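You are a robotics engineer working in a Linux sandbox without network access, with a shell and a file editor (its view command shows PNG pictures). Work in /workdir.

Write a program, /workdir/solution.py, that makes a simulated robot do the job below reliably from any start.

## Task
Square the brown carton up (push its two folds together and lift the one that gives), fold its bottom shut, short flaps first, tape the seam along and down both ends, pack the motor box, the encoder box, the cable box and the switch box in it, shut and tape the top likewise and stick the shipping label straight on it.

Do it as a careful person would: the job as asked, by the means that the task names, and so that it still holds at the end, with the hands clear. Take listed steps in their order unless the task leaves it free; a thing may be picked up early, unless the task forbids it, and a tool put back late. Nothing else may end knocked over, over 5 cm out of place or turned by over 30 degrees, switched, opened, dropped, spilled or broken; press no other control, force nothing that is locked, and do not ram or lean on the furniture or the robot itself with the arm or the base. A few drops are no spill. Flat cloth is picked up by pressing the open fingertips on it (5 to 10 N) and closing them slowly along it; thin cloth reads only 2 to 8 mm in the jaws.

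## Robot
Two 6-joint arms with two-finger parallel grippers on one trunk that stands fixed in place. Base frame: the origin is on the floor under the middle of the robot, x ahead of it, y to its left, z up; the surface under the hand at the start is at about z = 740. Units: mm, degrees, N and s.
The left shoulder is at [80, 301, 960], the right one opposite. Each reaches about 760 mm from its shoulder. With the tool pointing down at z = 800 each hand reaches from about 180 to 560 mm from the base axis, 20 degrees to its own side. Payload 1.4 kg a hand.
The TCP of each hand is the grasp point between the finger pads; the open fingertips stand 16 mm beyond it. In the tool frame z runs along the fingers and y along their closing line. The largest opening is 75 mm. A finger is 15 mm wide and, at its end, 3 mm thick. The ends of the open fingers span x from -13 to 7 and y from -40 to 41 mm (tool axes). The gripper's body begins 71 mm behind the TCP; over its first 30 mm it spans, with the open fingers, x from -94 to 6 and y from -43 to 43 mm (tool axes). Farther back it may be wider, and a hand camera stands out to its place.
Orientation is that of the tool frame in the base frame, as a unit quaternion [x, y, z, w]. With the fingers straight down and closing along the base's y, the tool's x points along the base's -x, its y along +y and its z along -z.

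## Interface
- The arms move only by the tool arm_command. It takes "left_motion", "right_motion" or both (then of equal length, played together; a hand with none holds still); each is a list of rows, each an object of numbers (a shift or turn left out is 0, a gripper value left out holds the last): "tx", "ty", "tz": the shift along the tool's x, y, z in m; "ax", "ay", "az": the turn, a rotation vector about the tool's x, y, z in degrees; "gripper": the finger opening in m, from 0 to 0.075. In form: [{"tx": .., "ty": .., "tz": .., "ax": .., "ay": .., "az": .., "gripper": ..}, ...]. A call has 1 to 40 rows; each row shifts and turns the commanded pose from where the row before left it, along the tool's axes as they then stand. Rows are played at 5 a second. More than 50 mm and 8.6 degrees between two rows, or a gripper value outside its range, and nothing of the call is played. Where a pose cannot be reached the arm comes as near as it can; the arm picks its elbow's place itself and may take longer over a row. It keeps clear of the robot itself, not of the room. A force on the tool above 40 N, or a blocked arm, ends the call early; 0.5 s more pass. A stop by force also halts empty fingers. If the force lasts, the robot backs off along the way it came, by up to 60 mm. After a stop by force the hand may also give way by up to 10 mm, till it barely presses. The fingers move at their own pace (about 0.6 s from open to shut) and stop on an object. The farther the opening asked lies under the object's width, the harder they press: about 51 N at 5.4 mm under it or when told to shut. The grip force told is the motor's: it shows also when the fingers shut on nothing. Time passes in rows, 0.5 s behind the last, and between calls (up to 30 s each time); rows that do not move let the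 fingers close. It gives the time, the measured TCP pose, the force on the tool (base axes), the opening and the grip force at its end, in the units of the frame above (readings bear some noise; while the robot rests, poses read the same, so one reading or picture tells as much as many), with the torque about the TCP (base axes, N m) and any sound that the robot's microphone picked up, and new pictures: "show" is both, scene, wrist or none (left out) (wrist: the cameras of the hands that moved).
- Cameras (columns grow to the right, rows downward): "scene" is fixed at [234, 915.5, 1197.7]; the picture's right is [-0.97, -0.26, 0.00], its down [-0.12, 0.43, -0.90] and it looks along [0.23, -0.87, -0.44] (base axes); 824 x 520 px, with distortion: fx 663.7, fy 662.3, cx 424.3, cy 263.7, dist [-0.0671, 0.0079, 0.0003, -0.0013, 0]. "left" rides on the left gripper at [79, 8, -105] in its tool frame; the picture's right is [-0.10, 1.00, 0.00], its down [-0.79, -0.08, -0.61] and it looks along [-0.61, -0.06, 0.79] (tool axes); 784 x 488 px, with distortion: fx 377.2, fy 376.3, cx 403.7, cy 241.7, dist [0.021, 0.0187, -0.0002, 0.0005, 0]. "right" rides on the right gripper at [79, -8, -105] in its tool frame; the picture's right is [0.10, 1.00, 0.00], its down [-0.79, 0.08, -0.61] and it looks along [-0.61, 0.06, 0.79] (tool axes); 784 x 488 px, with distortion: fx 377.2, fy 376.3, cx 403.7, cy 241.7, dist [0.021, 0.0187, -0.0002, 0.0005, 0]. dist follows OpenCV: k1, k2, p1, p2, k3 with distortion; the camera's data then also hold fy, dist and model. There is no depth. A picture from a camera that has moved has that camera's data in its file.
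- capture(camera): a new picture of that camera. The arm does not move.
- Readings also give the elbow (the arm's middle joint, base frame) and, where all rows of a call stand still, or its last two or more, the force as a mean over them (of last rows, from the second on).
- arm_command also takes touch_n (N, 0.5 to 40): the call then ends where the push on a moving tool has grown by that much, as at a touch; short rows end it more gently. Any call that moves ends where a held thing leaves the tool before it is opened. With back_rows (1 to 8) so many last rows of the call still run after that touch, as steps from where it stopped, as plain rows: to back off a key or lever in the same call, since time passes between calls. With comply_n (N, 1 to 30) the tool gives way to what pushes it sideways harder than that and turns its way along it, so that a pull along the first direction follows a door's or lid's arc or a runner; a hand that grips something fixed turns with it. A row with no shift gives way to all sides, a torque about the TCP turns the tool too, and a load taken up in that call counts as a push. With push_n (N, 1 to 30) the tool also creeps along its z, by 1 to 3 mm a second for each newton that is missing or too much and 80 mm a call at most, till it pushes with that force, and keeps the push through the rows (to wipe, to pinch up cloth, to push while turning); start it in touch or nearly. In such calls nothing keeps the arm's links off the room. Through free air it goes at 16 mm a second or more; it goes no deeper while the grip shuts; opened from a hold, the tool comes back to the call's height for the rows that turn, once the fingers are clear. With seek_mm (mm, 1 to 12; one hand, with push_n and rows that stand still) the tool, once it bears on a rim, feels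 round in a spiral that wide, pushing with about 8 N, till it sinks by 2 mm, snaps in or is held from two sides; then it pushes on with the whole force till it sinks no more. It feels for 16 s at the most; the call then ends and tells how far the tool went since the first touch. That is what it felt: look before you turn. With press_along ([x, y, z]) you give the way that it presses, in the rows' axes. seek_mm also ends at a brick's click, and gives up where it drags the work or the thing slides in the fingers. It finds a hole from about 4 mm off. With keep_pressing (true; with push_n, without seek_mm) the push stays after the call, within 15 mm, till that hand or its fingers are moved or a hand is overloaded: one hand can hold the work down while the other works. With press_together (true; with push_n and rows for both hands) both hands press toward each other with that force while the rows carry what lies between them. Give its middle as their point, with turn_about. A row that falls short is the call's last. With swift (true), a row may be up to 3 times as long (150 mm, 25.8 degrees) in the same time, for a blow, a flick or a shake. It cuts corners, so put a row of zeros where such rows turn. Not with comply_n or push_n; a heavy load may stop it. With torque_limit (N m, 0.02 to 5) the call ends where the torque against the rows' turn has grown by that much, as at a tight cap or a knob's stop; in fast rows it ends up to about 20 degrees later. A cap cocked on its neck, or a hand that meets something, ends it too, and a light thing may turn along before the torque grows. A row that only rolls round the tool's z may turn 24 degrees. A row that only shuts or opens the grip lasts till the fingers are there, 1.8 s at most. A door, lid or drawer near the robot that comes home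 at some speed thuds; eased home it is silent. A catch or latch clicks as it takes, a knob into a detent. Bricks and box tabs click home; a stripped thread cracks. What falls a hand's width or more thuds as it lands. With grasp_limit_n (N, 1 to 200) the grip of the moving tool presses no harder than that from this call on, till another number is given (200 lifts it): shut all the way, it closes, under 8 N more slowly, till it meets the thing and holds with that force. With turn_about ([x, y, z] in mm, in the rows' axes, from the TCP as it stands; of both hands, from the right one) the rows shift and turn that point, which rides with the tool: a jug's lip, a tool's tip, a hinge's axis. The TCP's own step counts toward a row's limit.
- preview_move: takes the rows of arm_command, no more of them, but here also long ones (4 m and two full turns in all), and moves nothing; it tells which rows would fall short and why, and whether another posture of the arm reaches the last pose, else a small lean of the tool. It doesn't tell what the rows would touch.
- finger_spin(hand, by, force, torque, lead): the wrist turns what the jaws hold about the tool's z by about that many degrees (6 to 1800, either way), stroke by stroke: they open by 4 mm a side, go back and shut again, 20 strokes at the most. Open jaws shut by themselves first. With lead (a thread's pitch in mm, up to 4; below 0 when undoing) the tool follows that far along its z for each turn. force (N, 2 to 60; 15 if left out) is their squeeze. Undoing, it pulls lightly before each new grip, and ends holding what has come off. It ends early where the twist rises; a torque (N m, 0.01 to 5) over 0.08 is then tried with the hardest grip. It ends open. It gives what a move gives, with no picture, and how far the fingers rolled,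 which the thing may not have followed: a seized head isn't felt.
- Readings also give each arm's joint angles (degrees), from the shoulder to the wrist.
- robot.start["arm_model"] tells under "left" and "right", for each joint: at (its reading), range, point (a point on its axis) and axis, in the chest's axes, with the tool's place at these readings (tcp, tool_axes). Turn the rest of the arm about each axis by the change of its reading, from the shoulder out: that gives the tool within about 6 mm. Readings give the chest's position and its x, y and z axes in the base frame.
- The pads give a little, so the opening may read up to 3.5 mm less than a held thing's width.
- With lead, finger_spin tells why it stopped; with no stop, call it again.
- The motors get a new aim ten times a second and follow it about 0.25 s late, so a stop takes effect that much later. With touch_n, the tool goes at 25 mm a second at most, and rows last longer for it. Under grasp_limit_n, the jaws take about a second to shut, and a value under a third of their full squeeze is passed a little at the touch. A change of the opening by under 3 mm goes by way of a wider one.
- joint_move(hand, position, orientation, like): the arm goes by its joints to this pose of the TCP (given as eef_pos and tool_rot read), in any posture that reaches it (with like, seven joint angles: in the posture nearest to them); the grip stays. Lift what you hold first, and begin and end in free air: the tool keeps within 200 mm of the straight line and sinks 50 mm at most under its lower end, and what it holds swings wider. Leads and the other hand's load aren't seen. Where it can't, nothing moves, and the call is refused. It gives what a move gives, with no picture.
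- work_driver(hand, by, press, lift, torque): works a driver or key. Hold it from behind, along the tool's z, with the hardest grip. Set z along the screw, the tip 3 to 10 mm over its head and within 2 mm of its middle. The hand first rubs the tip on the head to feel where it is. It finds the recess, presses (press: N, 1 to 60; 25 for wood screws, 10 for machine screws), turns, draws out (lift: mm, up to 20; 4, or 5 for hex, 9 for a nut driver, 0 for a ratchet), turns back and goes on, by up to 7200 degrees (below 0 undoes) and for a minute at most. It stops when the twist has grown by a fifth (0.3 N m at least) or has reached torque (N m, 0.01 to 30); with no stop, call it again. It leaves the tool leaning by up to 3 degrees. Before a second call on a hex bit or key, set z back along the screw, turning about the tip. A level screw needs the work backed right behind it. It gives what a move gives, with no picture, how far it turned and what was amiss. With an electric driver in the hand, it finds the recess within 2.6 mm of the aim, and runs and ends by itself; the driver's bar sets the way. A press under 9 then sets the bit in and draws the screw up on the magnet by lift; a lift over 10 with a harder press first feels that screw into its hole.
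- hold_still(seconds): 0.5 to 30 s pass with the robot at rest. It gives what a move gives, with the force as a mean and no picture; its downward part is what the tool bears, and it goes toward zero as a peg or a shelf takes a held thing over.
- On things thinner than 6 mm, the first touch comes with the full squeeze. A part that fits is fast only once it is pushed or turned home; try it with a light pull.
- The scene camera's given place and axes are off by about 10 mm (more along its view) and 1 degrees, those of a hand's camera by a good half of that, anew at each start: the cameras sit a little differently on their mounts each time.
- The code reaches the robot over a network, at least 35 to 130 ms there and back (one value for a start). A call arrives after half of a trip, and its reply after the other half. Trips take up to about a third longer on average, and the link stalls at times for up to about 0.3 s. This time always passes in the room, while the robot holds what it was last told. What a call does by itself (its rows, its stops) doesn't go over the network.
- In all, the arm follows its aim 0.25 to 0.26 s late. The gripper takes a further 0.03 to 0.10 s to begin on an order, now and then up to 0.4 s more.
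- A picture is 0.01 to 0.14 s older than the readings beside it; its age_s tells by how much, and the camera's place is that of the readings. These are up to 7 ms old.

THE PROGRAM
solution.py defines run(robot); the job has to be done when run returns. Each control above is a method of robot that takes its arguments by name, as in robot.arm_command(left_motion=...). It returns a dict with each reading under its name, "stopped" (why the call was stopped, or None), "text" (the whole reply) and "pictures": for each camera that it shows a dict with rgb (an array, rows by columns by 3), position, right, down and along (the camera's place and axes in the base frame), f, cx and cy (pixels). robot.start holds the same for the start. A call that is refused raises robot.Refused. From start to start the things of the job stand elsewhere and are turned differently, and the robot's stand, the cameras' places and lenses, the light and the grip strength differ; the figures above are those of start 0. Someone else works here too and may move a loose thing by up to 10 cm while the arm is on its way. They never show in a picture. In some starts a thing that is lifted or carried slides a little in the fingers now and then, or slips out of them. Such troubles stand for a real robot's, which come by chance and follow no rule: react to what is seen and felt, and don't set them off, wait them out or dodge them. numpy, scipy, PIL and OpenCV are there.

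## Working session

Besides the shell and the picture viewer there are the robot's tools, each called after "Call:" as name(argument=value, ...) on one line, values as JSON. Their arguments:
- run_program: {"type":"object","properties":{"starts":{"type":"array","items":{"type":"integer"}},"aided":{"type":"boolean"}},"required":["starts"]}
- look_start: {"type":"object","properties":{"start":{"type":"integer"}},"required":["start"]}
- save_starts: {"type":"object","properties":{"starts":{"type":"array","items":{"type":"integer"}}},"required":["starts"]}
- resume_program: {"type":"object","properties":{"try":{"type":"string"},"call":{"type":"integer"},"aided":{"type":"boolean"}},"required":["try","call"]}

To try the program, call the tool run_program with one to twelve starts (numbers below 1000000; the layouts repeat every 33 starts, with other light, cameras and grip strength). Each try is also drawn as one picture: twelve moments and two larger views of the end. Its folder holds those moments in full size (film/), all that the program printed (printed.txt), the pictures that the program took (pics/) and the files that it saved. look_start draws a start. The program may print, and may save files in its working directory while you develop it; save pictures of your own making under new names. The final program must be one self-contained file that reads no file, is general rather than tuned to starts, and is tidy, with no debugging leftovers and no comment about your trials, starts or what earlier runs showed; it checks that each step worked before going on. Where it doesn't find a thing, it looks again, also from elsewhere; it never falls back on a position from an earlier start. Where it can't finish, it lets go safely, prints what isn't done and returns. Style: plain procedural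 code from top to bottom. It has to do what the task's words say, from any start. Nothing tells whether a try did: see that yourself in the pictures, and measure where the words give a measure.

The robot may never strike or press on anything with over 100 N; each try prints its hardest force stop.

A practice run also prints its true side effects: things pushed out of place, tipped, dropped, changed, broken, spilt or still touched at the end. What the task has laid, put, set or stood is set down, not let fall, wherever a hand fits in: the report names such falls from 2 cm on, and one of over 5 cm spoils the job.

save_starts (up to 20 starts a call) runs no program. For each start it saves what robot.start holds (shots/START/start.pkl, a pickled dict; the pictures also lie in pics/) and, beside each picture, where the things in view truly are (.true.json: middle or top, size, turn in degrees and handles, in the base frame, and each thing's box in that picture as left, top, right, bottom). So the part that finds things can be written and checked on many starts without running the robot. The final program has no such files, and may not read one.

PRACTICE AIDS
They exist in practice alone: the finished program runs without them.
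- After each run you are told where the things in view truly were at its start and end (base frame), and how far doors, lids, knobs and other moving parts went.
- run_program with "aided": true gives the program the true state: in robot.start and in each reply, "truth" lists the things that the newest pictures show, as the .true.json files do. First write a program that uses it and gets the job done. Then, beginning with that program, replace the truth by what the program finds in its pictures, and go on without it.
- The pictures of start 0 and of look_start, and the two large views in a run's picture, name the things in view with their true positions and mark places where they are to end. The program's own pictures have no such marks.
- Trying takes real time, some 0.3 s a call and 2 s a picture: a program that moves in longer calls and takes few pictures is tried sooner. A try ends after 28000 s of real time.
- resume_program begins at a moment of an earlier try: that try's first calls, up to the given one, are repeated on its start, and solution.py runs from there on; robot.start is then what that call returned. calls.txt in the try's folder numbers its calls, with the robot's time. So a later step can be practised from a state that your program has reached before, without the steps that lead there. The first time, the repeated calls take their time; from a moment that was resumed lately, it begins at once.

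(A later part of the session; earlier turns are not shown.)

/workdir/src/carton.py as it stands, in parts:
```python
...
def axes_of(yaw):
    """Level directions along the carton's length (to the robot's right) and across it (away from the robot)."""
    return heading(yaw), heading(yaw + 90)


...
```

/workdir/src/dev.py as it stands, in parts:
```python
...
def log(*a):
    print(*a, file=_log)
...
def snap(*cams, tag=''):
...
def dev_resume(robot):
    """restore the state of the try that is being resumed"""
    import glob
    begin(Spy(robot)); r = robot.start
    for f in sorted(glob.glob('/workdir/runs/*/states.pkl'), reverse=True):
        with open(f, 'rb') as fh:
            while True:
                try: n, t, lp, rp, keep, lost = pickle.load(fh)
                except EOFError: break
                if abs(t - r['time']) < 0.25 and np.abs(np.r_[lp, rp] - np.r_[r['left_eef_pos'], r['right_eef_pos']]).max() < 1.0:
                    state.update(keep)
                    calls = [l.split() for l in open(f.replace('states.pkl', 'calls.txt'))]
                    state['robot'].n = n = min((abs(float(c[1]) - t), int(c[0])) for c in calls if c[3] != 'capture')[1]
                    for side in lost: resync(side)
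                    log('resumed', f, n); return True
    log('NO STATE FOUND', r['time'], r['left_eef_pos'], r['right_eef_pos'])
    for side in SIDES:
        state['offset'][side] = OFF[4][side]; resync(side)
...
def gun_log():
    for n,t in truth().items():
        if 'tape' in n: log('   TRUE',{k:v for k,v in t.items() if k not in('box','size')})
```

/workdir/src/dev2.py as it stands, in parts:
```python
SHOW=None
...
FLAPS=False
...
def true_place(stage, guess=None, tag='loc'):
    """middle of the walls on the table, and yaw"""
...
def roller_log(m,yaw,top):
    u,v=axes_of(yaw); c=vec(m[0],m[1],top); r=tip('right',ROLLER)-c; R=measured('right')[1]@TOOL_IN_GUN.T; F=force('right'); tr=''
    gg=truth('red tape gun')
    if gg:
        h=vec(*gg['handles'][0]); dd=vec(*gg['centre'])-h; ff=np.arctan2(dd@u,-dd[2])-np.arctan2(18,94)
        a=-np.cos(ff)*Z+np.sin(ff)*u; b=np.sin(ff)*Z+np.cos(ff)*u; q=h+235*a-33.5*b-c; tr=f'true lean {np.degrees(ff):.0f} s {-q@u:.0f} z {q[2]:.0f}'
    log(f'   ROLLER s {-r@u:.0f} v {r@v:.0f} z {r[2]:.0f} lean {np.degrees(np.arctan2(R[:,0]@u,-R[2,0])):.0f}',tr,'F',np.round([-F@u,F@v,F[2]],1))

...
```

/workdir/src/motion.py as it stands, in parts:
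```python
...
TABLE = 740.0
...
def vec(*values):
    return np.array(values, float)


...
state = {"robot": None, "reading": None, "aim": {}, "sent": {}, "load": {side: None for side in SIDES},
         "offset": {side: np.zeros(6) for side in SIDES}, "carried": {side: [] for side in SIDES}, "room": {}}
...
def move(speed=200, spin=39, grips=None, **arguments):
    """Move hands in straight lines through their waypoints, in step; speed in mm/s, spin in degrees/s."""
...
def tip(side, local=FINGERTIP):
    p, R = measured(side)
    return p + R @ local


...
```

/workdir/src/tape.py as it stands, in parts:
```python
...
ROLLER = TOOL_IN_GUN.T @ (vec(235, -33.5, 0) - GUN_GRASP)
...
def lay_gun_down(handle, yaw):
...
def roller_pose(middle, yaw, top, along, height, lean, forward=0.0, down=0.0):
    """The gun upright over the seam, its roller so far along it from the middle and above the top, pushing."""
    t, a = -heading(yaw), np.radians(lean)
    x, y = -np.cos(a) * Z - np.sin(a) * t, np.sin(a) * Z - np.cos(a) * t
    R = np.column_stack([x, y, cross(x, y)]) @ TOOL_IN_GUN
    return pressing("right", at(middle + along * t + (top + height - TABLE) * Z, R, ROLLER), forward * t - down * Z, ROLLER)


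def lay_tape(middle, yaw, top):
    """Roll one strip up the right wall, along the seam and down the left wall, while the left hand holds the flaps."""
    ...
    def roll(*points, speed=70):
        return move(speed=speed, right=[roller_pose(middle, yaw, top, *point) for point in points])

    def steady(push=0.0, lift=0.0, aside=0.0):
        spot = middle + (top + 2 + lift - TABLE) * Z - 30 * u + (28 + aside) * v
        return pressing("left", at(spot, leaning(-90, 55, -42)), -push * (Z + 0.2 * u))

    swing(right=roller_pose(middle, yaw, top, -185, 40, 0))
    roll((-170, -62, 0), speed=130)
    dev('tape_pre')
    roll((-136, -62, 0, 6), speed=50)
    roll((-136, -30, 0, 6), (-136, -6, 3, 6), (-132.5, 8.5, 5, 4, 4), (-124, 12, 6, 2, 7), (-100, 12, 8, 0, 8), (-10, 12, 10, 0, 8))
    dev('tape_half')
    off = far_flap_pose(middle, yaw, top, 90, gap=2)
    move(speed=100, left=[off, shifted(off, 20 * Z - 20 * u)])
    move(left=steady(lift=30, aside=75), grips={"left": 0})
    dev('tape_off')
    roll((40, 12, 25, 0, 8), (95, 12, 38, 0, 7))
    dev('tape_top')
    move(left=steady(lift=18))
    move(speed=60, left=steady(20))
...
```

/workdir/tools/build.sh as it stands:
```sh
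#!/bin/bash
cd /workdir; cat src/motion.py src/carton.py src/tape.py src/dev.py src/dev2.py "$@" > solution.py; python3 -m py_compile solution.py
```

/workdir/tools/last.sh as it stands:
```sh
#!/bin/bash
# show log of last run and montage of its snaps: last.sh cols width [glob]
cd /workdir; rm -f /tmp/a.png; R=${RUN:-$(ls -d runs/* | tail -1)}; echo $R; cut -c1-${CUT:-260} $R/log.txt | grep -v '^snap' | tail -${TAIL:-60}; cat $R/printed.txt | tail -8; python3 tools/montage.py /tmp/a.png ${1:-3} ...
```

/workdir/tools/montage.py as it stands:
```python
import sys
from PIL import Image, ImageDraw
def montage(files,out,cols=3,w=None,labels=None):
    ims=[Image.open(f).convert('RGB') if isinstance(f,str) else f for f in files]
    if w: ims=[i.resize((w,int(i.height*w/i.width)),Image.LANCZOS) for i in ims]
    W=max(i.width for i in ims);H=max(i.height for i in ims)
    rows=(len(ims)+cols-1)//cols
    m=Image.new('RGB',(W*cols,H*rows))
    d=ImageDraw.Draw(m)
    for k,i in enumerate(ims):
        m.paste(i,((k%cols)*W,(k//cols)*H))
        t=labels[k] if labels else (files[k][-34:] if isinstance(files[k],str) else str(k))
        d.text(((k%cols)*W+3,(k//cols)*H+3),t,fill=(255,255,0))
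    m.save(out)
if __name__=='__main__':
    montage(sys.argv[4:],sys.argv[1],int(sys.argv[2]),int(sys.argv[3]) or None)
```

Call:
resume_program(try="050_start4", call=49, aided=true)

```text
start 4: the program ran to its end; ended at 203 s after 64 calls; force stops 0; side effects: none; picture: runs/057_start4/film.png
truly, at the start (base frame, mm): brown carton middle [430.0, 105.0, 742.0], turned -90.0 degrees; motor box middle [492.0, 329.0, 760.0], turned -51.0 degrees; brown carton inside top [385.0, 105.0, 828.0], turned -90.0 degrees; encoder box middle [512.0, 459.0, 757.0], turned -89.0 degrees; cable box middle [634.0, 184.0, 754.0], turned -118.0 degrees; switch box middle [625.0, 440.0, 755.0], turned 146.0 degrees; shipping label middle [625.0, -335.0, 815.0], turned -90.0 degrees; tennis ball middle [360.0, 500.0, 777.0], turned -90.0 degrees; brown carton back bottom flap middle [336.0, -65.0, 752.0], turned to 0.0 degrees (shut 90.0, open 0.0); brown carton right bottom flap middle [340.0, -100.0, 745.0], turned to -0.0 degrees (shut 90.0, open 0.0); white dish middle [360.0, 500.0, 751.0], turned -90.0 degrees; brown carton back wall middle [430.0, -65.0, 752.0], turned to 178.0 degrees (shut 90.0, open 0.0); brown carton front bottom flap middle [336.0, 105.0, 742.0], turned to 0.0 degrees (shut 90.0, open 0.0); brown carton right wall middle [430.0, -100.0, 745.0], turned to 2.0 degrees (shut 90.0, open 0.0); blue shorts middle [26.0, 643.0, 766.0], its own corners (two of the hem, then the upper outer ends) [[76.0, 628.0, 741.0], [-6.0, 598.0, 741.0], [-17.0, 655.0, 761.0], [-9.0, 674.0, 741.0]], the middle of its top edge [-56.0, 623.0, 759.0], 28% lying open; brown carton left bottom flap middle [340.0, 140.0, 749.0], turned to 0.0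 degrees (shut 90.0, open 0.0)
truly, at the end (base frame, mm): brown carton middle [306.0, 47.0, 876.0], turned -56.0 degrees; brown carton inside top [378.0, 96.0, 921.0], turned -56.0 degrees; cable box middle [634.0, 184.0, 754.0], turned -118.0 degrees; shipping label middle [625.0, -335.0, 815.0], turned -90.0 degrees; brown carton left bottom flap middle [334.0, 158.0, 923.0], turned to 90.6 degrees (shut 90.0, open 0.0); brown carton front bottom flap middle [334.0, 66.0, 955.0], turned to 50.4 degrees (shut 90.0, open 0.0); brown carton back bottom flap middle [425.0, 120.0, 953.0], turned to 53.5 degrees (shut 90.0, open 0.0); brown carton left wall middle [311.0, 194.0, 876.0], turned to 87.8 degrees (shut 90.0, open 0.0); brown carton right bottom flap middle [425.0, 29.0, 922.0], turned to 91.8 degrees (shut 90.0, open 0.0); brown carton back wall middle [453.0, 139.0, 876.0], turned to 92.2 degrees (shut 90.0, open 0.0); brown carton right wall middle [448.0, -7.0, 876.0], turned to 87.8 degrees (shut 90.0, open 0.0); brown carton front top flap middle [307.0, 48.0, 783.0], turned to 1.0 degrees (shut 90.0, open 0.0); red tape gun middle [394.0, -344.0, 769.0], turned 55.0 degrees; brown carton right top flap middle [448.0, -8.0, 787.0], turned to -0.0 degrees (shut 90.0, open 0.0)
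truly, parts that move: brown carton back bottom flap turns from 90 (shut) to 0 (open) degrees: 0 at the start, 0 to 90.5 on the way, 53.5 at the end; brown carton right bottom flap turns from 90 (shut) to 0 (open) degrees: -0 at the start, -0 to 154 on the way, 91.8 at the end; brown carton back wall turns from 90 (shut) to 0 (open) degrees: 178 at the start, 87.5 to 178 on the way, 92.2 at the end; brown carton front bottom flap turns from 90 (shut) to 0 (open) degrees: 0 at the start, 0 to 90.4 on the way, 50.4 at the end; brown carton right wall turns from 90 (shut) to 0 (open) degrees: 2 at the start, 2 to 92.5 on the way, 87.8 at the end; brown carton left bottom flap turns from 90 (shut) to 0 (open) degrees: 0 at the start, 0 to 152.1 on the way, 90.6 at the end; brown carton left wall turns from 90 (shut) to 0 (open) degrees: 86.3 at the start, 86.3 to 92.5 on the way, 87.8 at the end; brown carton back top flap turns from 90 (shut) to 0 (open) degrees: 0 at the start, 0 to 2.2 on the way, 1.8 at the end
```

```bash
cd /workdir && CUT=190 TAIL=80 tools/last.sh 4 400
```

```text
runs/057_start4
resumed /workdir/runs/050_start4/states.pkl 49
#50 t=87.8 rt=5  L[389.1 159.3 901.3] e[-0.5  1.9  0.8] F[0.5 0.4 0.2] w0.0 R[ 372.8 -165.   897.2] e[ 1.  -1.2 -0.4] F[-0.2 -0.6  1.7] w0.0 
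#51 t=89.3 rt=9  L[388.1 128.9 906.4] e[ 2.9 19.8 -4.7] F[-0.8  5.3 -0.2] w0.0 R[ 373.9 -132.6  901.6] e[  4.4 -20.8 -10.3] F[-2.5 -6.9  0.4] w0.0 
#52 t=93.1 rt=17  L[301.6  26.2 908.3] e[-19.5  20.8 -24. ] F[-4.   4.1 -0.2] w0.0 R[ 508.7 -138.   901.8] e[ 31.7 -22.1   0.1] F[ 0.4 -3.3 -0.6] w0.0 
#53 t=94.7 rt=20  L[278.9  45.7 903.5] e[2.4 1.2 3. ] F[ 1.5 -1.4  0.7] w0.0 R[ 525.7 -151.9  896.9] e[-0.4  0.1 -0.8] F[-1.6 -0.4 -0.8] w0.0 
#54 t=100.0 rt=27  L[ 286.9  180.3 1068.6] e[ 1.2  1.3 -0.4] F[-2.9  0.7 -4.1] w75.1 R[ 288.2 -279.6 1068.4] e[ 2.5 -0.6 -0.6] F[ 0.1 -1.3 -0.1] w75.1 
   TRUE c[354.0, -114.0, 876.0] yaw-36.0 tilt90 babo=0.0 bato=0.3 frbo=0.5 frto=0.1 lebo=90.5 leto=0.0 lewa=87.7 ribo=91.8 rito=-0.0
[405.1 -43.6 740. ] -36.0
[ 305. -389.  740.] 10.0
#58 t=103.5 rt=38  R[ 317.  -386.4  872.2] e[2.1 0.8 2.2] F[ 0.6 -0.3  0.7] w66.1 
#59 t=105.0 rt=40  R[ 316.8 -386.8  765.6] e[ 1.9  0.5 -0.4] F[ 1.1 -0.4  0.9] w66.1 
#60 t=106.2 rt=42  R[ 316.2 -387.6  764.9] e[ 1.4 -0.3 -1.1] F[ 1.8 -0.2  1.2] w21.8 
#61 t=108.6 rt=47  R[ 367.3 -423.6  769.8] e[0.7 0.6 1.8] F[-2.  -0.2 -1.3] w21.8 
#62 t=109.3 rt=49  R[ 367.1 -424.1  768.6] e[0.5 0.  2.6] F[-0.2 -1.2  2.3] w21.8 
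#63 t=110.5 rt=51  R[ 365.7 -424.4  765.9] e[-0.9 -0.2 -0.1] F[-0.5  0.6  0.9] w66.1 
#64 t=111.6 rt=52  R[ 366.3 -423.4  866.3] e[-0.2  0.8 -3.7] F[ 3.6 -1.2 -0.6] w66.1 
   TRUE {'name': 'red tape gun', 'centre': [397.0, -344.0, 769.0], 'yaw': 54.0, 'tilt': 0, 'foot_top_z': [740.0, 798.0], 'handles': [[356.0, -430.0, 769.0]]}
#66 t=114.0 rt=57  L[ 452.3   23.3 1076. ] e[-0.3  4.4  3.6] F[-2.4  1.8 -2.4] w59.9 R[ 331.1 -168.8 1034.6] e[ 1.8 -1.4 -2.8] F[ 2.7 -0.9  2.1] w0.0 
#67 t=115.1 rt=60  L[453.7  21.6 983.6] e[1.1 2.7 1.2] F[ 1.8 -0.5  1.5] w59.9 R[ 348.6 -143.1  999.6] e[1.6 0.  0.2] F[ 1.4 -1.2  1.4] w0.0 
#68 t=118.7 rt=66  L[441.1   4.8 984. ] e[3.2 6.1 1.4] F[-0.6  2.  -0.8] w60.1 R[394.6 -79.7 963.9] e[ 8.5  8.4 23.2] F[-4.5 -1.6  5.9] w0.0 
#69 t=120.9 rt=71  L[440.3   3.2 982.9] e[1.4 3.1 0.4] F[-1.3  0.2 -1.1] w59.9 R[394.5 -81.1 935.5] e[44.1 39.6 62.6] F[-1.3  0.6 17.7] w0.0 
#70 t=122.5 rt=75  L[ 407.7   48.1 1004. ] e[1.9 0.1 0.5] F[ 4.4 -3.2  2.2] w43.9 
#71 t=126.1 rt=82  L[361.   -6.3 946.8] e[ 27.1 -11.6  33.5] F[ 2.  -0.4  5.9] w44.1 R[396.  -77.9 936.1] e[39.5 38.2 61.2] F[-2.  -0.5 16.2] w0.0 
#72 t=128.2 rt=85  L[356.8  -1.8 936. ] e[ 62.7 -56.6  80.8] F[-0.5  0.4 21.3] w43.9 
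#73 t=130.8 rt=91  R[ 312.6 -199.7 1006.2] e[ 2.4  0.8 -3.2] F[ 1.1  1.3 -0.6] w0.0 
   TRUE c[354.0, -116.0, 876.0] yaw-35.0 tilt90 babo=90.3 bato=1.8 frbo=90.3 frto=2.3 lebo=92.5 leto=0.0 lewa=87.8 ribo=91.7 rito=-0.0
   TRUE c[354.0, -116.0, 876.0] yaw-35.0 tilt90 babo=90.3 frbo=90.3 frto=2.3 lebo=92.5 leto=0.0 lewa=87.8 ribo=91.7 rito=-0.0
[403.9 -44.7 740. ] -35.0
#78 t=135.7 rt=106  R[ 383.8 -390.7  871.1] e[1.3 2.9 1.1] F[ 1.3 -1.4  1. ] w60.1 
#79 t=137.3 rt=109  R[ 384.  -393.8  759.8] e[ 1.6 -0.2  1.8] F[ 1.8 -0.1 -0.3] w60.1 
#80 t=138.4 rt=111  R[ 384.1 -392.3  758.9] e[1.6 1.3 0.9] F[-0.3  0.1  1.5] w21.8 
#81 t=140.6 rt=117  R[ 383.5 -392.3  925.5] e[ 1.   1.3 -4.5] F[ 2.  -0.5 -3.7] w21.8 
#82 t=148.9 rt=139  R[ 585.4 -163.4 1158.2] e[-2.6 -0.7 -1.8] F[ 0.7 -0.8 -2.2] w21.8 
#83 t=150.2 rt=143  R[ 574.9 -154.7 1055.9] e[-0.8 -0.6 -2.1] F[ 3.3 -0.8 -3.4] w21.8 
   ROLLER s -167 v -3 z -64 lean -1 true lean 0 s -159 z -62 F [-3.2  1.2 -3.4]
#84 t=152.6 rt=149  R[ 548.1 -139.9 1053.9] e[ 42.7 -31.8  20.1] F[10.6 -4.6 -3. ] w22.0 
#85 t=156.5 rt=158  R[ 457.1 -100.9 1087.4] e[ 56.3 -47.6  23.6] F[11.  -4.6 -2.6] w22.7 heard: rip
   TRUE c[328.0, -109.0, 876.0] yaw-44.0 tilt90 babo=90.3 frbo=90.3 frto=0.5 lebo=92.5 leto=0.0 lewa=87.9 ribo=91.7 rito=-0.0
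   ROLLER s -104 v -62 z -28 lean 19 true lean 25 s -120 z -29 F [-11.6   2.5  -2.6]
#87 t=158.9 rt=165  L[343.    0.1 965.4] e[0.1 4.  5.9] F[ 0.4 -0.4  3.5] w44.1 
#88 t=160.7 rt=170  L[434.4  65.  975.4] e[-4.  -2.5  5.9] F[-5.2 -0.5 -1. ] w0.0 heard: snap
   ROLLER s 8 v -54 z -45 lean 4 true lean 6 s 12 z -53 F [-1.1  1.6 -3.1]
#89 t=164.3 rt=179  R[ 248.2   61.2 1056.7] e[-1.  -1.3 -3.8] F[-0.9 -2.8 -4.2] w21.8 
   TRUE c[326.0, 59.0, 876.0] yaw-55.0 tilt90 babo=51.8 frbo=53.4 frto=0.2 lebo=90.5 lewa=87.7 ribo=91.3 rito=-0.0
   ROLLER s 105 v -39 z -43 lean 36 true lean 36 s 109 z -53 F [-0.9 -2.8 -4.2]
#91 t=165.3 rt=184  L[405.   12.9 960. ] e[9.6 6.9 2.5] F[4.7 1.8 2.2] w0.0 
#92 t=168.1 rt=191  L[389.2  29.4 913.9] e[ 45.8 -30.4  64.1] F[ 5.9  0.6 17.1] w0.0 
   TRUE c[304.0, 25.0, 875.0] yaw-48.0 tilt90 babo=90.4 frbo=56.9 frto=11.0 lebo=92.5 leto=0.0 lewa=90.4 ribo=106.9 rito=-0.0
   ROLLER s 106 v -44 z -46 lean 36 true lean 37 s 109 z -53 F [ 1.5 -3.6 -3.3]
#94 t=170.9 rt=199  R[ 188.3  111.9 1044.5] e[ 4.5 -8.4 -7.3] F[-0.8  0.  -5.6] w21.8 
   TRUE c[304.0, 25.0, 875.0] yaw-48.0 tilt89 babo=90.4 frbo=57.0 frto=11.1 lebo=92.8 leto=0.0 lewa=90.4 ribo=106.9 rito=-0.0
   ROLLER s 133 v -13 z -24 lean 54 true lean 55 s 133 z -28 F [ 0.7 -0.5 -5.6]
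#96 t=172.3 rt=204  R[ 211.    90.6 1041.9] e[-1.3  2.7  3.2] F[ 1.3  0.5 -3.6] w21.8 
   TRUE c[304.0, 24.0, 875.0] yaw-48.0 tilt89 babo=90.5 frbo=57.0 frto=11.6 lebo=93.8 leto=0.0 lewa=90.4 ribo=106.9 rito=-0.0
   ROLLER s 82 v -37 z 0 lean 64 true lean 65 s 83 z -3 F [-0.8  1.2 -3.6]
#98 t=173.9 rt=209  R[211.   88.5 995.8] e[-1.3  1.8  1.2] F[-0.4  0.3 -2.2] w21.8 
   TRUE c[303.0, 24.0, 875.0] yaw-48.0 tilt89 babo=90.5 frbo=57.1 frto=11.7 lebo=94.1 leto=0.0 lewa=90.4 ribo=107.0 rito=-0.0
   ROLLER s 81 v -40 z -44 lean 65 true lean 66 s 80 z -46 F [ 0.5  0.  -2.2]
#100 t=176.4 rt=217  R[ 180.5  124.7 1058.4] e[-0.5  2.4 -1.6] F[-0.8 -0.7 -5.5] w21.8 
   TRUE c[303.0, 24.0, 875.0] yaw-48.0 tilt89 babo=90.5 frbo=57.1 frto=11.8 lebo=94.4 leto=0.0 lewa=90.4 ribo=107.0 rito=-0.0
   ROLLER s 239 v 3 z -60 lean 22 true lean 23 s 248 z -68 F [ 0.3 -1.  -5.5]
#102 t=178.3 rt=223  L[417.7  40.2 984.2] e[-0.6  1.4  4.7] F[-2.1  0.4 -1.6] w0.0 
#103 t=187.3 rt=241  R[ 376.3 -431.   941.4] e[ -6.1 -37.4  11.4] F[-1.1  1.4 -4.2] w21.8 
#104 t=188.6 rt=245  R[ 383.6 -395.4  928. ] e[ 1.1 -1.8 -2. ] F[-0.7  1.5 -4.9] w21.8 
#105 t=190.6 rt=249  R[ 385.5 -395.8  776.2] e[ 3.1 -2.2  0.2] F[ 0.1  0.1 -2.8] w21.8 
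#106 t=191.7 rt=251  R[ 384.1 -396.3  759.6] e[ 1.6 -2.7  0.6] F[-2.5  1.9 -2.6] w21.8 
#107 t=192.5 rt=253  R[ 382.1 -395.1  757.4] e[-0.4 -1.5 -0.6] F[ 0.3 -1.5  0.6] w21.8 
#108 t=193.4 rt=255  R[ 382.  -396.   757.5] e[-0.5 -2.4 -0.5] F[ 0.  -0.6  0.3] w59.8 
#109 t=194.6 rt=256  R[ 379.2 -393.2  863.7] e[-3.3  0.4 -6.3] F[ 0.2 -0.5 -1.7] w59.8 
#110 t=203.2 rt=268  L[ 287.   184.5 1071. ] e[2.4 0.3 2.1] F[ 1.3 -0.9  0.1] w74.9 R[ 287.  -274.7 1064. ] e[ 2.4 -1.1 -5. ] F[ 0.2  0.6 -1.7] w74.9 
   TRUE c[306.0, 47.0, 876.0] yaw-56.0 tilt90 babo=53.5 frbo=50.4 frto=1.0 lebo=90.6 lewa=87.8 ribo=91.8 rito=-0.0
[378.1  95.6 740. ] -56.0
   TRUE {'name': 'red tape gun', 'centre': [394.0, -344.0, 769.0], 'yaw': 55.0, 'tilt': 0, 'foot_top_z': [740.0, 798.0], 'handles': [[355.0, -430.0, 769.0]]}
```

View /tmp/a.png

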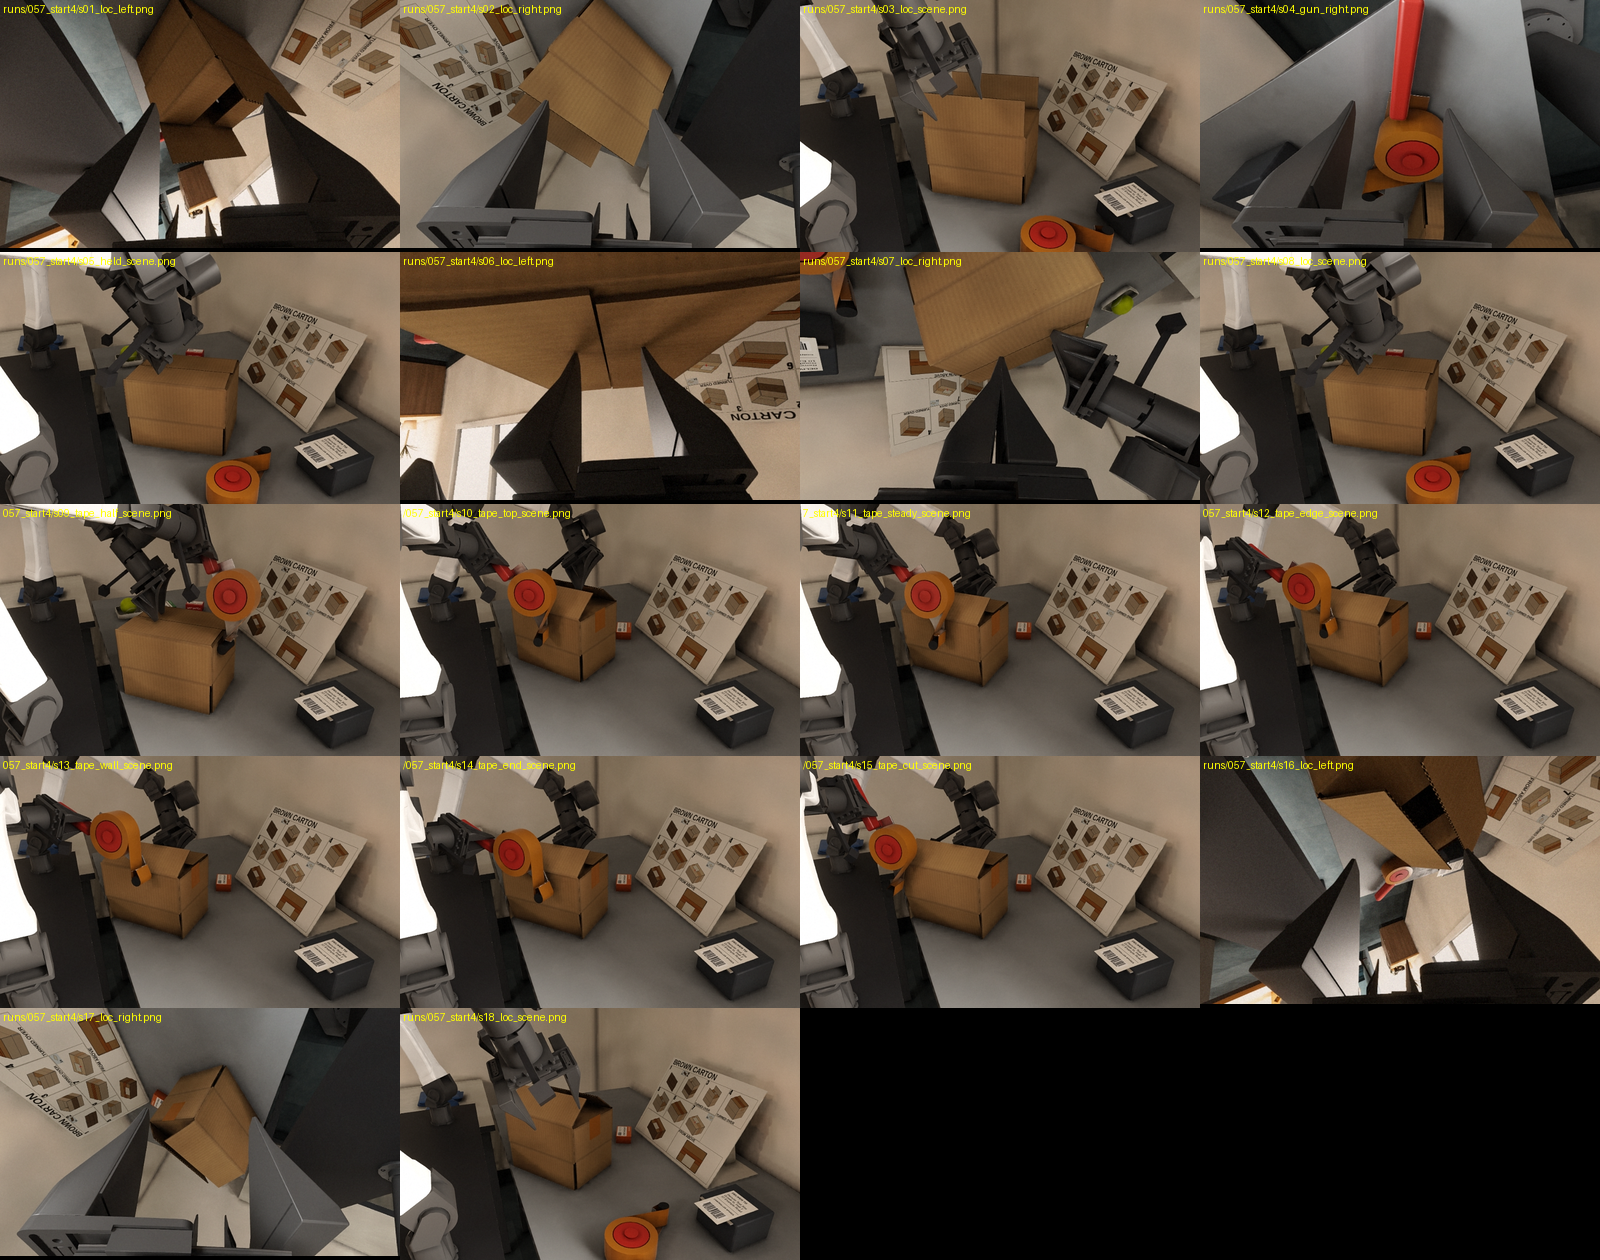

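```bash
cd /workdir && python3 - <<'E'
s=open('src/tape.py').read()
a=s.index("    roll((-136, -62, 0, 6), speed=50)"); b=s.index("    dev('tape_half')")
s=s[:a]+'''    roll((-136, -62, 0, 5.5), speed=60)
    wall = (middle - tip("right", ROLLER)) @ u
    dev('tape_touch')
    roll((wall, -14, 0, 5.5, -1.5), speed=50)
    dev('tape_up')
    roll((wall, 2, 2, 2.5, -1.5), (wall, 19, 4), (wall + 24, 20, 5))
    dev('tape_over')
    roll((wall + 24, 12, 6, 0, 7), (-10, 12, 10, 0, 8))
'''+s[b:]
open('src/tape.py','w').write(s)
E
cat > exp/p8.py <<'E'
def run(robot):
    global FLAPS,SHOW,dev
    dev_resume(robot); SHOW=None
    m,yaw=vec(403.9,-44.7,TABLE),-35
    d0=dev
    def dev(tag):
        d0(tag)
        if tag.startswith('tape'): roller_log(m,yaw,930)
    lay_tape(m,yaw,930)
    lay_gun_down(vec(356,-430,TABLE),54)
    m,yaw=true_place('inverted',m); log(m,yaw); gun_log()
E
tools/build.sh exp/p8.py
```

```text
(no output)
```

Call:
resume_program(try="057_start4", call=82, aided=true)

```text
start 4: the program ran to its end; ended at 205 s after 38 calls; force stops 0; side effects: none; picture: runs/058_start4/film.png
truly, at the start (base frame, mm): brown carton middle [430.0, 105.0, 742.0], turned -90.0 degrees; motor box middle [492.0, 329.0, 760.0], turned -51.0 degrees; brown carton inside top [385.0, 105.0, 828.0], turned -90.0 degrees; encoder box middle [512.0, 459.0, 757.0], turned -89.0 degrees; cable box middle [634.0, 184.0, 754.0], turned -118.0 degrees; switch box middle [625.0, 440.0, 755.0], turned 146.0 degrees; shipping label middle [625.0, -335.0, 815.0], turned -90.0 degrees; tennis ball middle [360.0, 500.0, 777.0], turned -90.0 degrees; brown carton back bottom flap middle [336.0, -65.0, 752.0], turned to 0.0 degrees (shut 90.0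, open 0.0); brown carton right bottom flap middle [340.0, -100.0, 745.0], turned to -0.0 degrees (shut 90.0, open 0.0); white dish middle [360.0, 500.0, 751.0], turned -90.0 degrees; brown carton back wall middle [430.0, -65.0, 752.0], turned to 178.0 degrees (shut 90.0, open 0.0); brown carton front bottom flap middle [336.0, 105.0, 742.0], turned to 0.0 degrees (shut 90.0, open 0.0); brown carton right wall middle [430.0, -100.0, 745.0], turned to 2.0 degrees (shut 90.0, open 0.0); blue shorts middle [26.0, 643.0, 766.0], its own corners (two of the hem, then the upper outer ends) [[76.0, 628.0, 741.0], [-6.0, 598.0, 741.0], [-17.0, 655.0, 761.0], [-9.0, 674.0, 741.0]], the middle of its top edge [-56.0, 623.0, 759.0], 28% lying open; brown carton left bottom flap middle [340.0, 140.0, 749.0], turned to 0.0 degrees (shut 90.0, open 0.0)
truly, at the end (base frame, mm): brown carton middle [314.0, -206.0, 876.0], turned -54.0 degrees; motor box middle [492.0, 329.0, 760.0], turned -51.0 degrees; brown carton inside top [385.0, -155.0, 921.0], turned -54.0 degrees; encoder box middle [512.0, 459.0, 757.0], turned -89.0 degrees; switch box middle [625.0, 440.0, 755.0], turned 146.0 degrees; shipping label middle [625.0, -335.0, 815.0], turned -90.0 degrees; brown carton front bottom flap middle [343.0, -185.0, 953.0], turned to 53.4 degrees (shut 90.0, open 0.0); brown carton right bottom flap middle [434.0, -221.0, 922.0], turned to 91.5 degrees (shut 90.0, open 0.0); brown carton back bottom flap middle [435.0, -127.0, 958.0], turned to 44.1 degrees (shut 90.0, open 0.0); brown carton left bottom flap middle [340.0, -95.0, 923.0], turned to 90.3 degrees (shut 90.0, open 0.0); brown carton right wall middle [458.0, -257.0, 876.0], turned to 87.7 degrees (shut 90.0, open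 0.0); brown carton left wall middle [316.0, -59.0, 876.0], turned to 87.7 degrees (shut 90.0, open 0.0); brown carton back wall middle [459.0, -110.0, 876.0], turned to 92.3 degrees (shut 90.0, open 0.0); brown carton front top flap middle [313.0, -206.0, 783.0], turned to -1.3 degrees (shut 90.0, open 0.0); brown carton right top flap middle [457.0, -257.0, 786.0], turned to 0.2 degrees (shut 90.0, open 0.0); brown carton left top flap middle [316.0, -59.0, 786.0], turned to 0.0 degrees (shut 90.0, open 0.0)
truly, parts that move: brown carton back bottom flap turns from 90 (shut) to 0 (open) degrees: 0 at the start, 0 to 90.8 on the way, 44.1 at the end; brown carton right bottom flap turns from 90 (shut) to 0 (open) degrees: -0 at the start, -0 to 100.5 on the way, 91.5 at the end; brown carton back wall turns from 90 (shut) to 0 (open) degrees: 178 at the start, 89.2 to 178 on the way, 92.3 at the end; brown carton front bottom flap turns from 90 (shut) to 0 (open) degrees: 0 at the start, 0 to 90.4 on the way, 53.4 at the end; brown carton right wall turns from 90 (shut) to 0 (open) degrees: 2 at the start, 2 to 90.8 on the way, 87.7 at the end; brown carton left bottom flap turns from 90 (shut) to 0 (open) degrees: 0 at the start, 0 to 98.3 on the way, 90.3 at the end; brown carton left wall turns from 90 (shut) to 0 (open) degrees: 90.8 at the start, 87.7 to 90.8 on the way, 87.7 at the end; brown carton right top flap turns from 90 (shut) to 0 (open) degrees: -0 at the start, -0.2 to 0.2 on the way, 0.2 at the end
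```

```bash
cd /workdir && CUT=150 TAIL=80 tools/last.sh 4 400 | grep -v "TRUE c" 
```

```text
runs/058_start4
NO STATE FOUND 148.9 [352.9, -1.8, 935.7] [582.2, -158.8, 1158.6]
#1 t=149.7 rt=2  R[ 587.3 -162.3 1157.7] e[-0.8  0.3 -2.3] F[-2.4  0.6 -5.7] w21.8 
#2 t=151.0 rt=6  R[ 584.6 -154.6 1050.8] e[ 8.8 -0.5 -7.2] F[ 2.7 -0.4 -2.7] w21.8 
   ROLLER s -175 v 2 z -69 lean -1 true lean 0 s -167 z -68 F [-2.4  1.2 -2.7]
#4 t=153.1 rt=12  R[ 556.2 -138.2 1047.2] e[ 47.1 -28.1  11.7] F[ 6.7 -3.7 -1.8] w21.8 
   ROLLER s -140 v -4 z -72 lean -1 true lean 0 s -138 z -72 F [-7.6  0.8 -1.8]
#6 t=155.1 rt=17  R[ 554.8 -137.9 1093.7] e[ 40.  -26.6  -1.7] F[ 3.8 -3.3 -5.9] w21.8 heard: rip
   ROLLER s -140 v -4 z -25 lean -1 true lean 1 s -140 z -27 F [-5.  -0.5 -5.9]
#8 t=157.2 rt=24  R[ 519.8 -115.2 1133.1] e[ 1.7 -1.5 -9.1] F[ 3.4  0.  -0.8] w21.8 
   ROLLER s -121 v -2 z 11 lean 6 true lean 7 s -116 z 11 F [-2.8  2.  -0.8]
#10 t=160.9 rt=33  R[ 431.7  -53.8 1128.2] e[30.9 -0.6 64.4] F[ 0.2 -1.7  4. ] w21.8 
   ROLLER s -51 v 2 z 7 lean 17 true lean 19 s -48 z 10 F [-1.1 -1.3  4. ]
#12 t=162.6 rt=39  L[367.3 -15.3 952.7] e[ 24.3 -11.5  -6.8] F[ 0.7 -1.   0.5] w43.9 stops so far: 1 ; stopped in row 3 (left hand): the arm was block
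#13 t=164.5 rt=43  L[426.   75.8 959.1] e[-12.4   8.2 -10.3] F[-5.1 -0.3 -1.5] w0.0 stops so far: 1
   ROLLER s -52 v 4 z 8 lean 17 true lean 18 s -47 z 10 F [ 0.5 -0.9  0.4]
#15 t=168.1 rt=51  R[ 290.    57.2 1080.3] e[40.8 -5.4 19.8] F[ 0.   0.6 -0.3] w21.8 heard: snap ; stops so far: 1
   ROLLER s 23 v 19 z 7 lean 52 true lean 54 s 26 z 9 F [ 0.3  0.5 -0.3]
#17 t=169.2 rt=56  L[398.1  25.8 943.2] e[  2.7  19.7 -14.3] F[7.3 2.1 1.9] w0.0 stops so far: 1
#18 t=171.9 rt=62  L[384.4  28.2 931.1] e[ 40.9 -31.7  81.2] F[ 4.8  0.7 25.1] w0.0 stops so far: 1
   ROLLER s 19 v 13 z 6 lean 53 true lean 54 s 21 z 10 F [ 0.8 -1.8  0.5]
#20 t=174.6 rt=70  R[ 246.5   90.7 1032.9] e[ 62.8 -29.7 -18.9] F[ 1.2 -5.9 -2.7] w21.8 stops so far: 1
   ROLLER s 39 v 9 z 8 lean 71 true lean 72 s 39 z 10 F [-4.4 -4.1 -2.7]
#22 t=176.0 rt=74  R[ 256.5   84.6 1039.3] e[44.3 -3.3  0.6] F[ 0.1 -0.7 -3.4] w21.8 stops so far: 1
   ROLLER s 18 v 2 z 34 lean 77 true lean 78 s 23 z 37 F [-0.5 -0.5 -3.4]
#24 t=177.7 rt=78  R[ 271.4   82.9 1004.2] e[59.1 -3.9  9.5] F[-1.6 -1.8  0.6] w21.8 stops so far: 1
   ROLLER s 3 v 6 z 4 lean 79 true lean 80 s 7 z 8 F [ 0.3 -2.4  0.6]
#26 t=180.1 rt=85  R[ 255.6   82.9 1070.9] e[ 74.6 -39.4  11. ] F[ 3.7 -6.4  4.1] w22.9 stops so far: 1
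   ROLLER s 65 v 25 z -2 lean 52 true lean 57 s 57 z 7 F [-6.7 -3.1  4.1]
#28 t=182.1 rt=91  L[407.2  45.4 967.1] e[-11.1   6.5 -12.3] F[-5.1  0.8 -1.2] w0.0 stops so far: 1
#29 t=190.1 rt=106  R[ 455.6 -388.2  959.1] e[73.2  5.4 29.1] F[-1.2  1.4 -4.6] w21.8 stops so far: 1
#30 t=192.0 rt=112  R[ 498.9 -378.9  815.7] e[116.4  14.7  39.7] F[-1.3  0.2 -3.1] w21.8 stops so far: 1
#31 t=193.2 rt=114  R[ 512.3 -380.2  812.3] e[129.9  13.4  53.3] F[-1.9  0.9  0.8] w21.8 stops so far: 1
#32 t=193.9 rt=115  R[ 512.7 -380.3  812.5] e[130.2  13.3  54.5] F[-1.5  1.   2.1] w21.8 stops so far: 1
#33 t=195.0 rt=116  R[ 513.5 -376.7  813. ] e[131.1  16.9  55. ] F[-4.1  2.2 -0.1] w59.8 stops so far: 1
#34 t=196.1 rt=117  R[ 479.8 -379.3  915.3] e[97.3 14.3 45.3] F[ 1.6  0.3 -0.7] w59.8 stops so far: 1
#35 t=204.8 rt=125  L[ 283.4  186.9 1073.5] e[-1.2  2.6  4.6] F[ 1.  -0.8  2.6] w74.9 R[ 325.6 -275.6 1083.5] e[41.  -2.  14.5] F[ 1.  -0.5  0.7] w74.
[ 384.4 -154.9  740. ] -54.0
```

View /tmp/a.png

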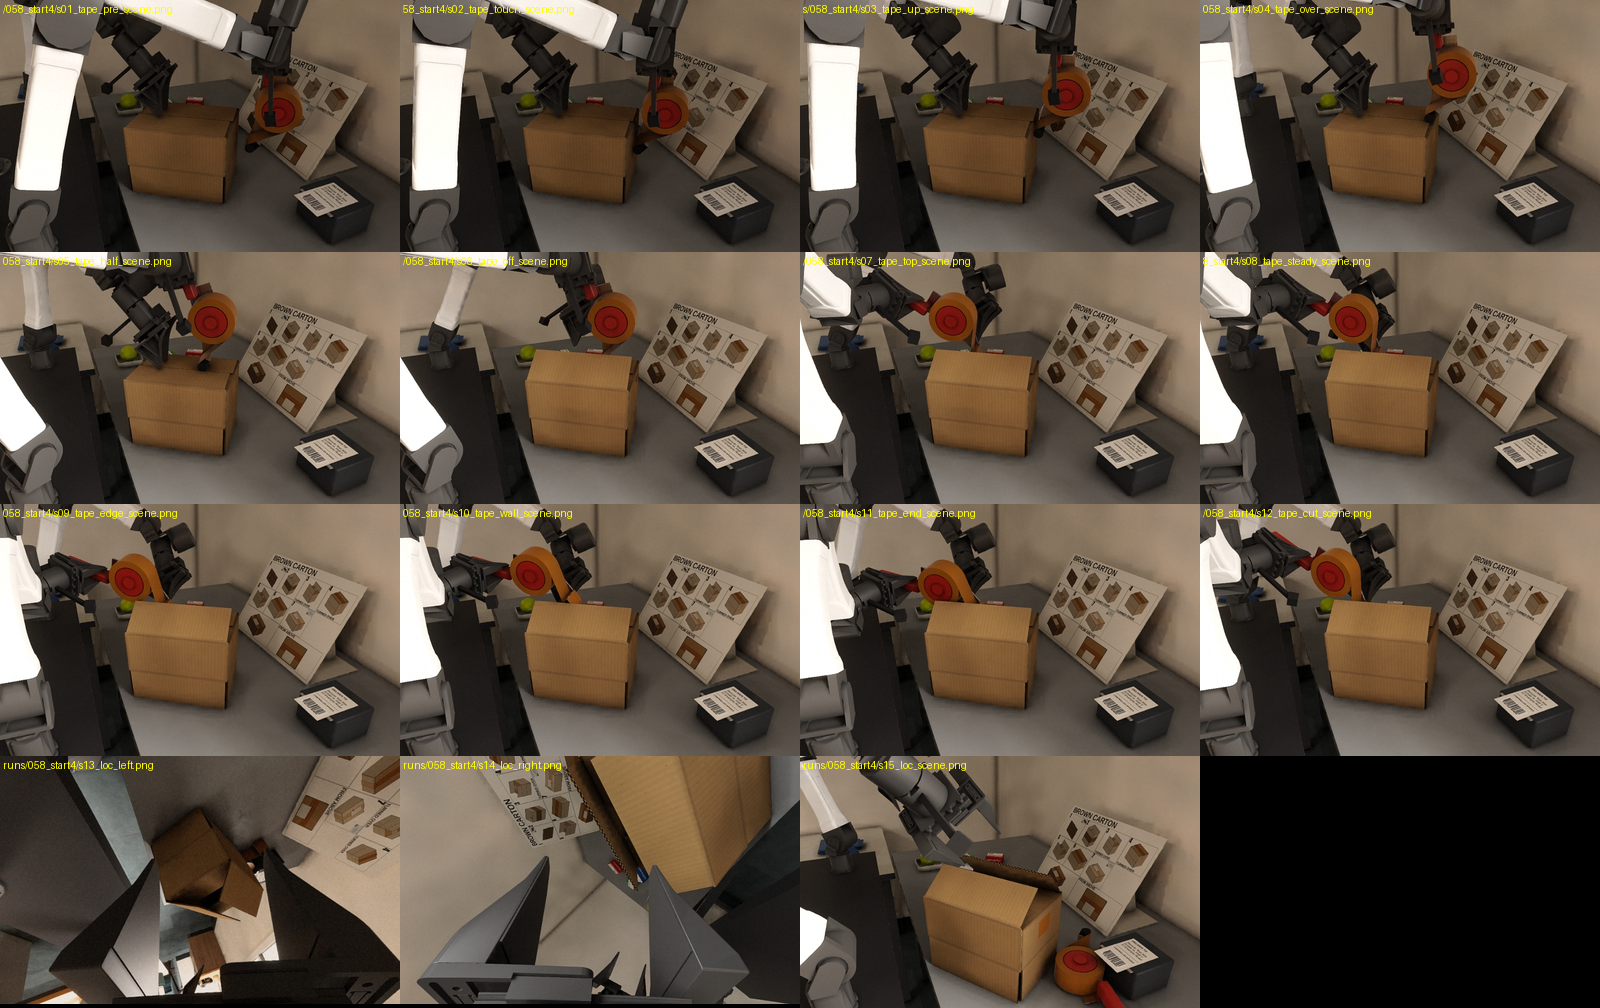

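```bash
cd /workdir && sed -i 's/\.max() < 1\.0:/.max() < 4.0:/; s/abs(t - r\[.time.\]) < 0.25/abs(t - r["time"]) < 0.35/' src/dev.py && cat > exp/p9.py <<'E'
def run(robot):
    dev_resume(robot); state['robot'].quiet=True
    m,yaw=vec(368,-56,TABLE),-49; u,v=axes_of(yaw)
    def go(*points,speed=50):
        move(speed=speed, right=[roller_pose(m, yaw, 930, *p) for p in points]); r=tip('right',ROLLER)-m
        rip='rip' in state['reading']['text']; log(points[-1],f's {-r@u:.0f} z {r[2]-190:.0f}',[l for l in state['reading']['text'].split('\n') if 'heard' in l]); return -r@u,rip
    s,_=go((8,12,15,0,6))
    for F in (1.5,3):
        go((s,12,15,0,F)); s2,rip=go((s+20,12,15,0,F))
        if not rip: go((s,12,15,0,F)); go((s,12,15,0,6)); s2,rip=go((s+10,12,15,0,6))
        s=s2
    s,_=go((s,12,15,0,6))
    for gap in (30,24,18,12):
        go((s,12,15),(s,26,15),(s+gap,26,15),(s+gap,12,15)); s1,r1=go((s+gap,12,15,0,6)); s2,rip=go((s+gap+14,12,15,0,6))
        log('gap',round(s1-s),r1,rip)
        if rip or r1: break
        go((s2,12,15),(s2,26,15),(s,26,15))
    snap('scene',tag='end')
E
tools/build.sh exp/p9.py
```

```text
(no output)
```

Call:
resume_program(try="055_start4", call=120, aided=true)

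```text
start 4: the program ran to its end; ended at 196 s after 10 calls; force stops 0; side effects: spares carton back bottom is still touched; tape gun is still touched; picture: runs/059_start4/film.png
truly, at the start (base frame, mm): brown carton middle [430.0, 105.0, 742.0], turned -90.0 degrees; motor box middle [492.0, 329.0, 760.0], turned -51.0 degrees; brown carton inside top [385.0, 105.0, 828.0], turned -90.0 degrees; encoder box middle [512.0, 459.0, 757.0], turned -89.0 degrees; cable box middle [634.0, 184.0, 754.0], turned -118.0 degrees; switch box middle [625.0, 440.0, 755.0], turned 146.0 degrees; shipping label middle [625.0, -335.0, 815.0], turned -90.0 degrees; tennis ball middle [360.0, 500.0, 777.0], turned -90.0 degrees; brown carton back bottom flap middle [336.0, -65.0, 752.0], turned to 0.0 degrees (shut 90.0, open 0.0); brown carton right bottom flap middle [340.0, -100.0, 745.0], turned to -0.0 degrees (shut 90.0, open 0.0); white dish middle [360.0, 500.0, 751.0], turned -90.0 degrees; brown carton back wall middle [430.0, -65.0, 752.0], turned to 178.0 degrees (shut 90.0, open 0.0); brown carton front bottom flap middle [336.0, 105.0, 742.0], turned to 0.0 degrees (shut 90.0, open 0.0); brown carton right wall middle [430.0, -100.0, 745.0], turned to 2.0 degrees (shut 90.0, open 0.0); blue shorts middle [26.0, 643.0, 766.0], its own corners (two of the hem, then the upper outer ends) [[76.0, 628.0, 741.0], [-6.0, 598.0, 741.0], [-17.0, 655.0, 761.0], [-9.0, 674.0, 741.0]], the middle of its top edge [-56.0, 623.0, 759.0], 28% lying open; brown carton left bottom flap middle [340.0, 140.0, 749.0], turned to 0.0 degrees (shut 90.0, open 0.0)
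truly, at the end (base frame, mm): brown carton middle [302.0, -115.0, 876.0], turned -49.0 degrees; brown carton inside top [367.0, -58.0, 921.0], turned -49.0 degrees; encoder box middle [512.0, 459.0, 757.0], turned -89.0 degrees; switch box middle [625.0, 440.0, 755.0], turned 146.0 degrees; shipping label middle [625.0, -335.0, 815.0], turned -90.0 degrees; red tape gun middle [313.0, -5.0, 1090.0], turned -42.0 degrees; brown carton back bottom flap middle [405.0, -34.0, 927.0], turned to 90.3 degrees (shut 90.0, open 0.0); brown carton left bottom flap middle [317.0, -2.0, 921.0], turned to 91.9 degrees (shut 90.0, open 0.0); brown carton back wall middle [437.0, -6.0, 876.0], turned to 92.2 degrees (shut 90.0, open 0.0); brown carton front bottom flap middle [335.0, -86.0, 926.0], turned to 90.3 degrees (shut 90.0, open 0.0); brown carton right bottom flap middle [422.0, -119.0, 922.0], turned to 91.5 degrees (shut 90.0, open 0.0); brown carton back top flap middle [438.0, -5.0, 783.0], turned to -1.5 degrees (shut 90.0, open 0.0); brown carton left top flap middle [290.0, 32.0, 786.0], turned to 0.0 degrees (shut 90.0, open 0.0); brown carton right wall middle [450.0, -152.0, 876.0], turned to 87.8 degrees (shut 90.0, open 0.0); brown carton front top flap middle [307.0, -110.0, 782.0], turned to 8.7 degrees (shut 90.0, open 0.0); brown carton right top flap middle [450.0, -152.0, 786.0], turned to -0.0 degrees (shut 90.0, open 0.0)
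truly, parts that move: brown carton back bottom flap turns from 90 (shut) to 0 (open) degrees: 0 at the start, 0 to 90.3 on the way, 90.3 at the end; brown carton right bottom flap turns from 90 (shut) to 0 (open) degrees: -0 at the start, -0 to 91.5 on the way, 91.5 at the end; brown carton back wall turns from 90 (shut) to 0 (open) degrees: 178 at the start, 92.2 to 178 on the way, 92.2 at the end; brown carton front bottom flap turns from 90 (shut) to 0 (open) degrees: 0 at the start, 0 to 90.4 on the way, 90.3 at the end; brown carton right wall turns from 90 (shut) to 0 (open) degrees: 2 at the start, 2 to 87.8 on the way, 87.8 at the end; brown carton left bottom flap turns from 90 (shut) to 0 (open) degrees: 0 at the start, 0 to 91.9 on the way, 91.9 at the end; brown carton back top flap turns from 90 (shut) to 0 (open) degrees: -0.9 at the start, -1.5 to -0.9 on the way, -1.5 at the end; brown carton left top flap turns from 90 (shut) to 0 (open) degrees: 0 at the start, 0 to 0 on the way, 0 at the end
```

```bash
cd /workdir && CUT=150 TAIL=80 tools/last.sh 4 400 | sed 's/np.float64//g'
```

```text
runs/059_start4
resumed /workdir/runs/055_start4/states.pkl 120
(8, 12, 15, 0, 6) s 12 z 11 []
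((11.919733793368124), 12, 15, 0, 1.5) s 14 z 12 []
((31.919733793368124), 12, 15, 0, 1.5) s 29 z 12 []
((29.088768534553648), 12, 15, 0, 3) s 29 z 11 ['heard: rip']
((49.08876853455365), 12, 15, 0, 3) s 44 z 11 ['heard: rip']
((44.2427307996698), 12, 15, 0, 6) s 42 z 11 []
((72.03276118405846), 12, 15) s 74 z 13 []
((72.03276118405846), 12, 15, 0, 6) s 71 z 11 ['heard: rip']
((86.03276118405846), 12, 15, 0, 6) s 78 z 12 ['heard: rip']
gap 29 True True
```

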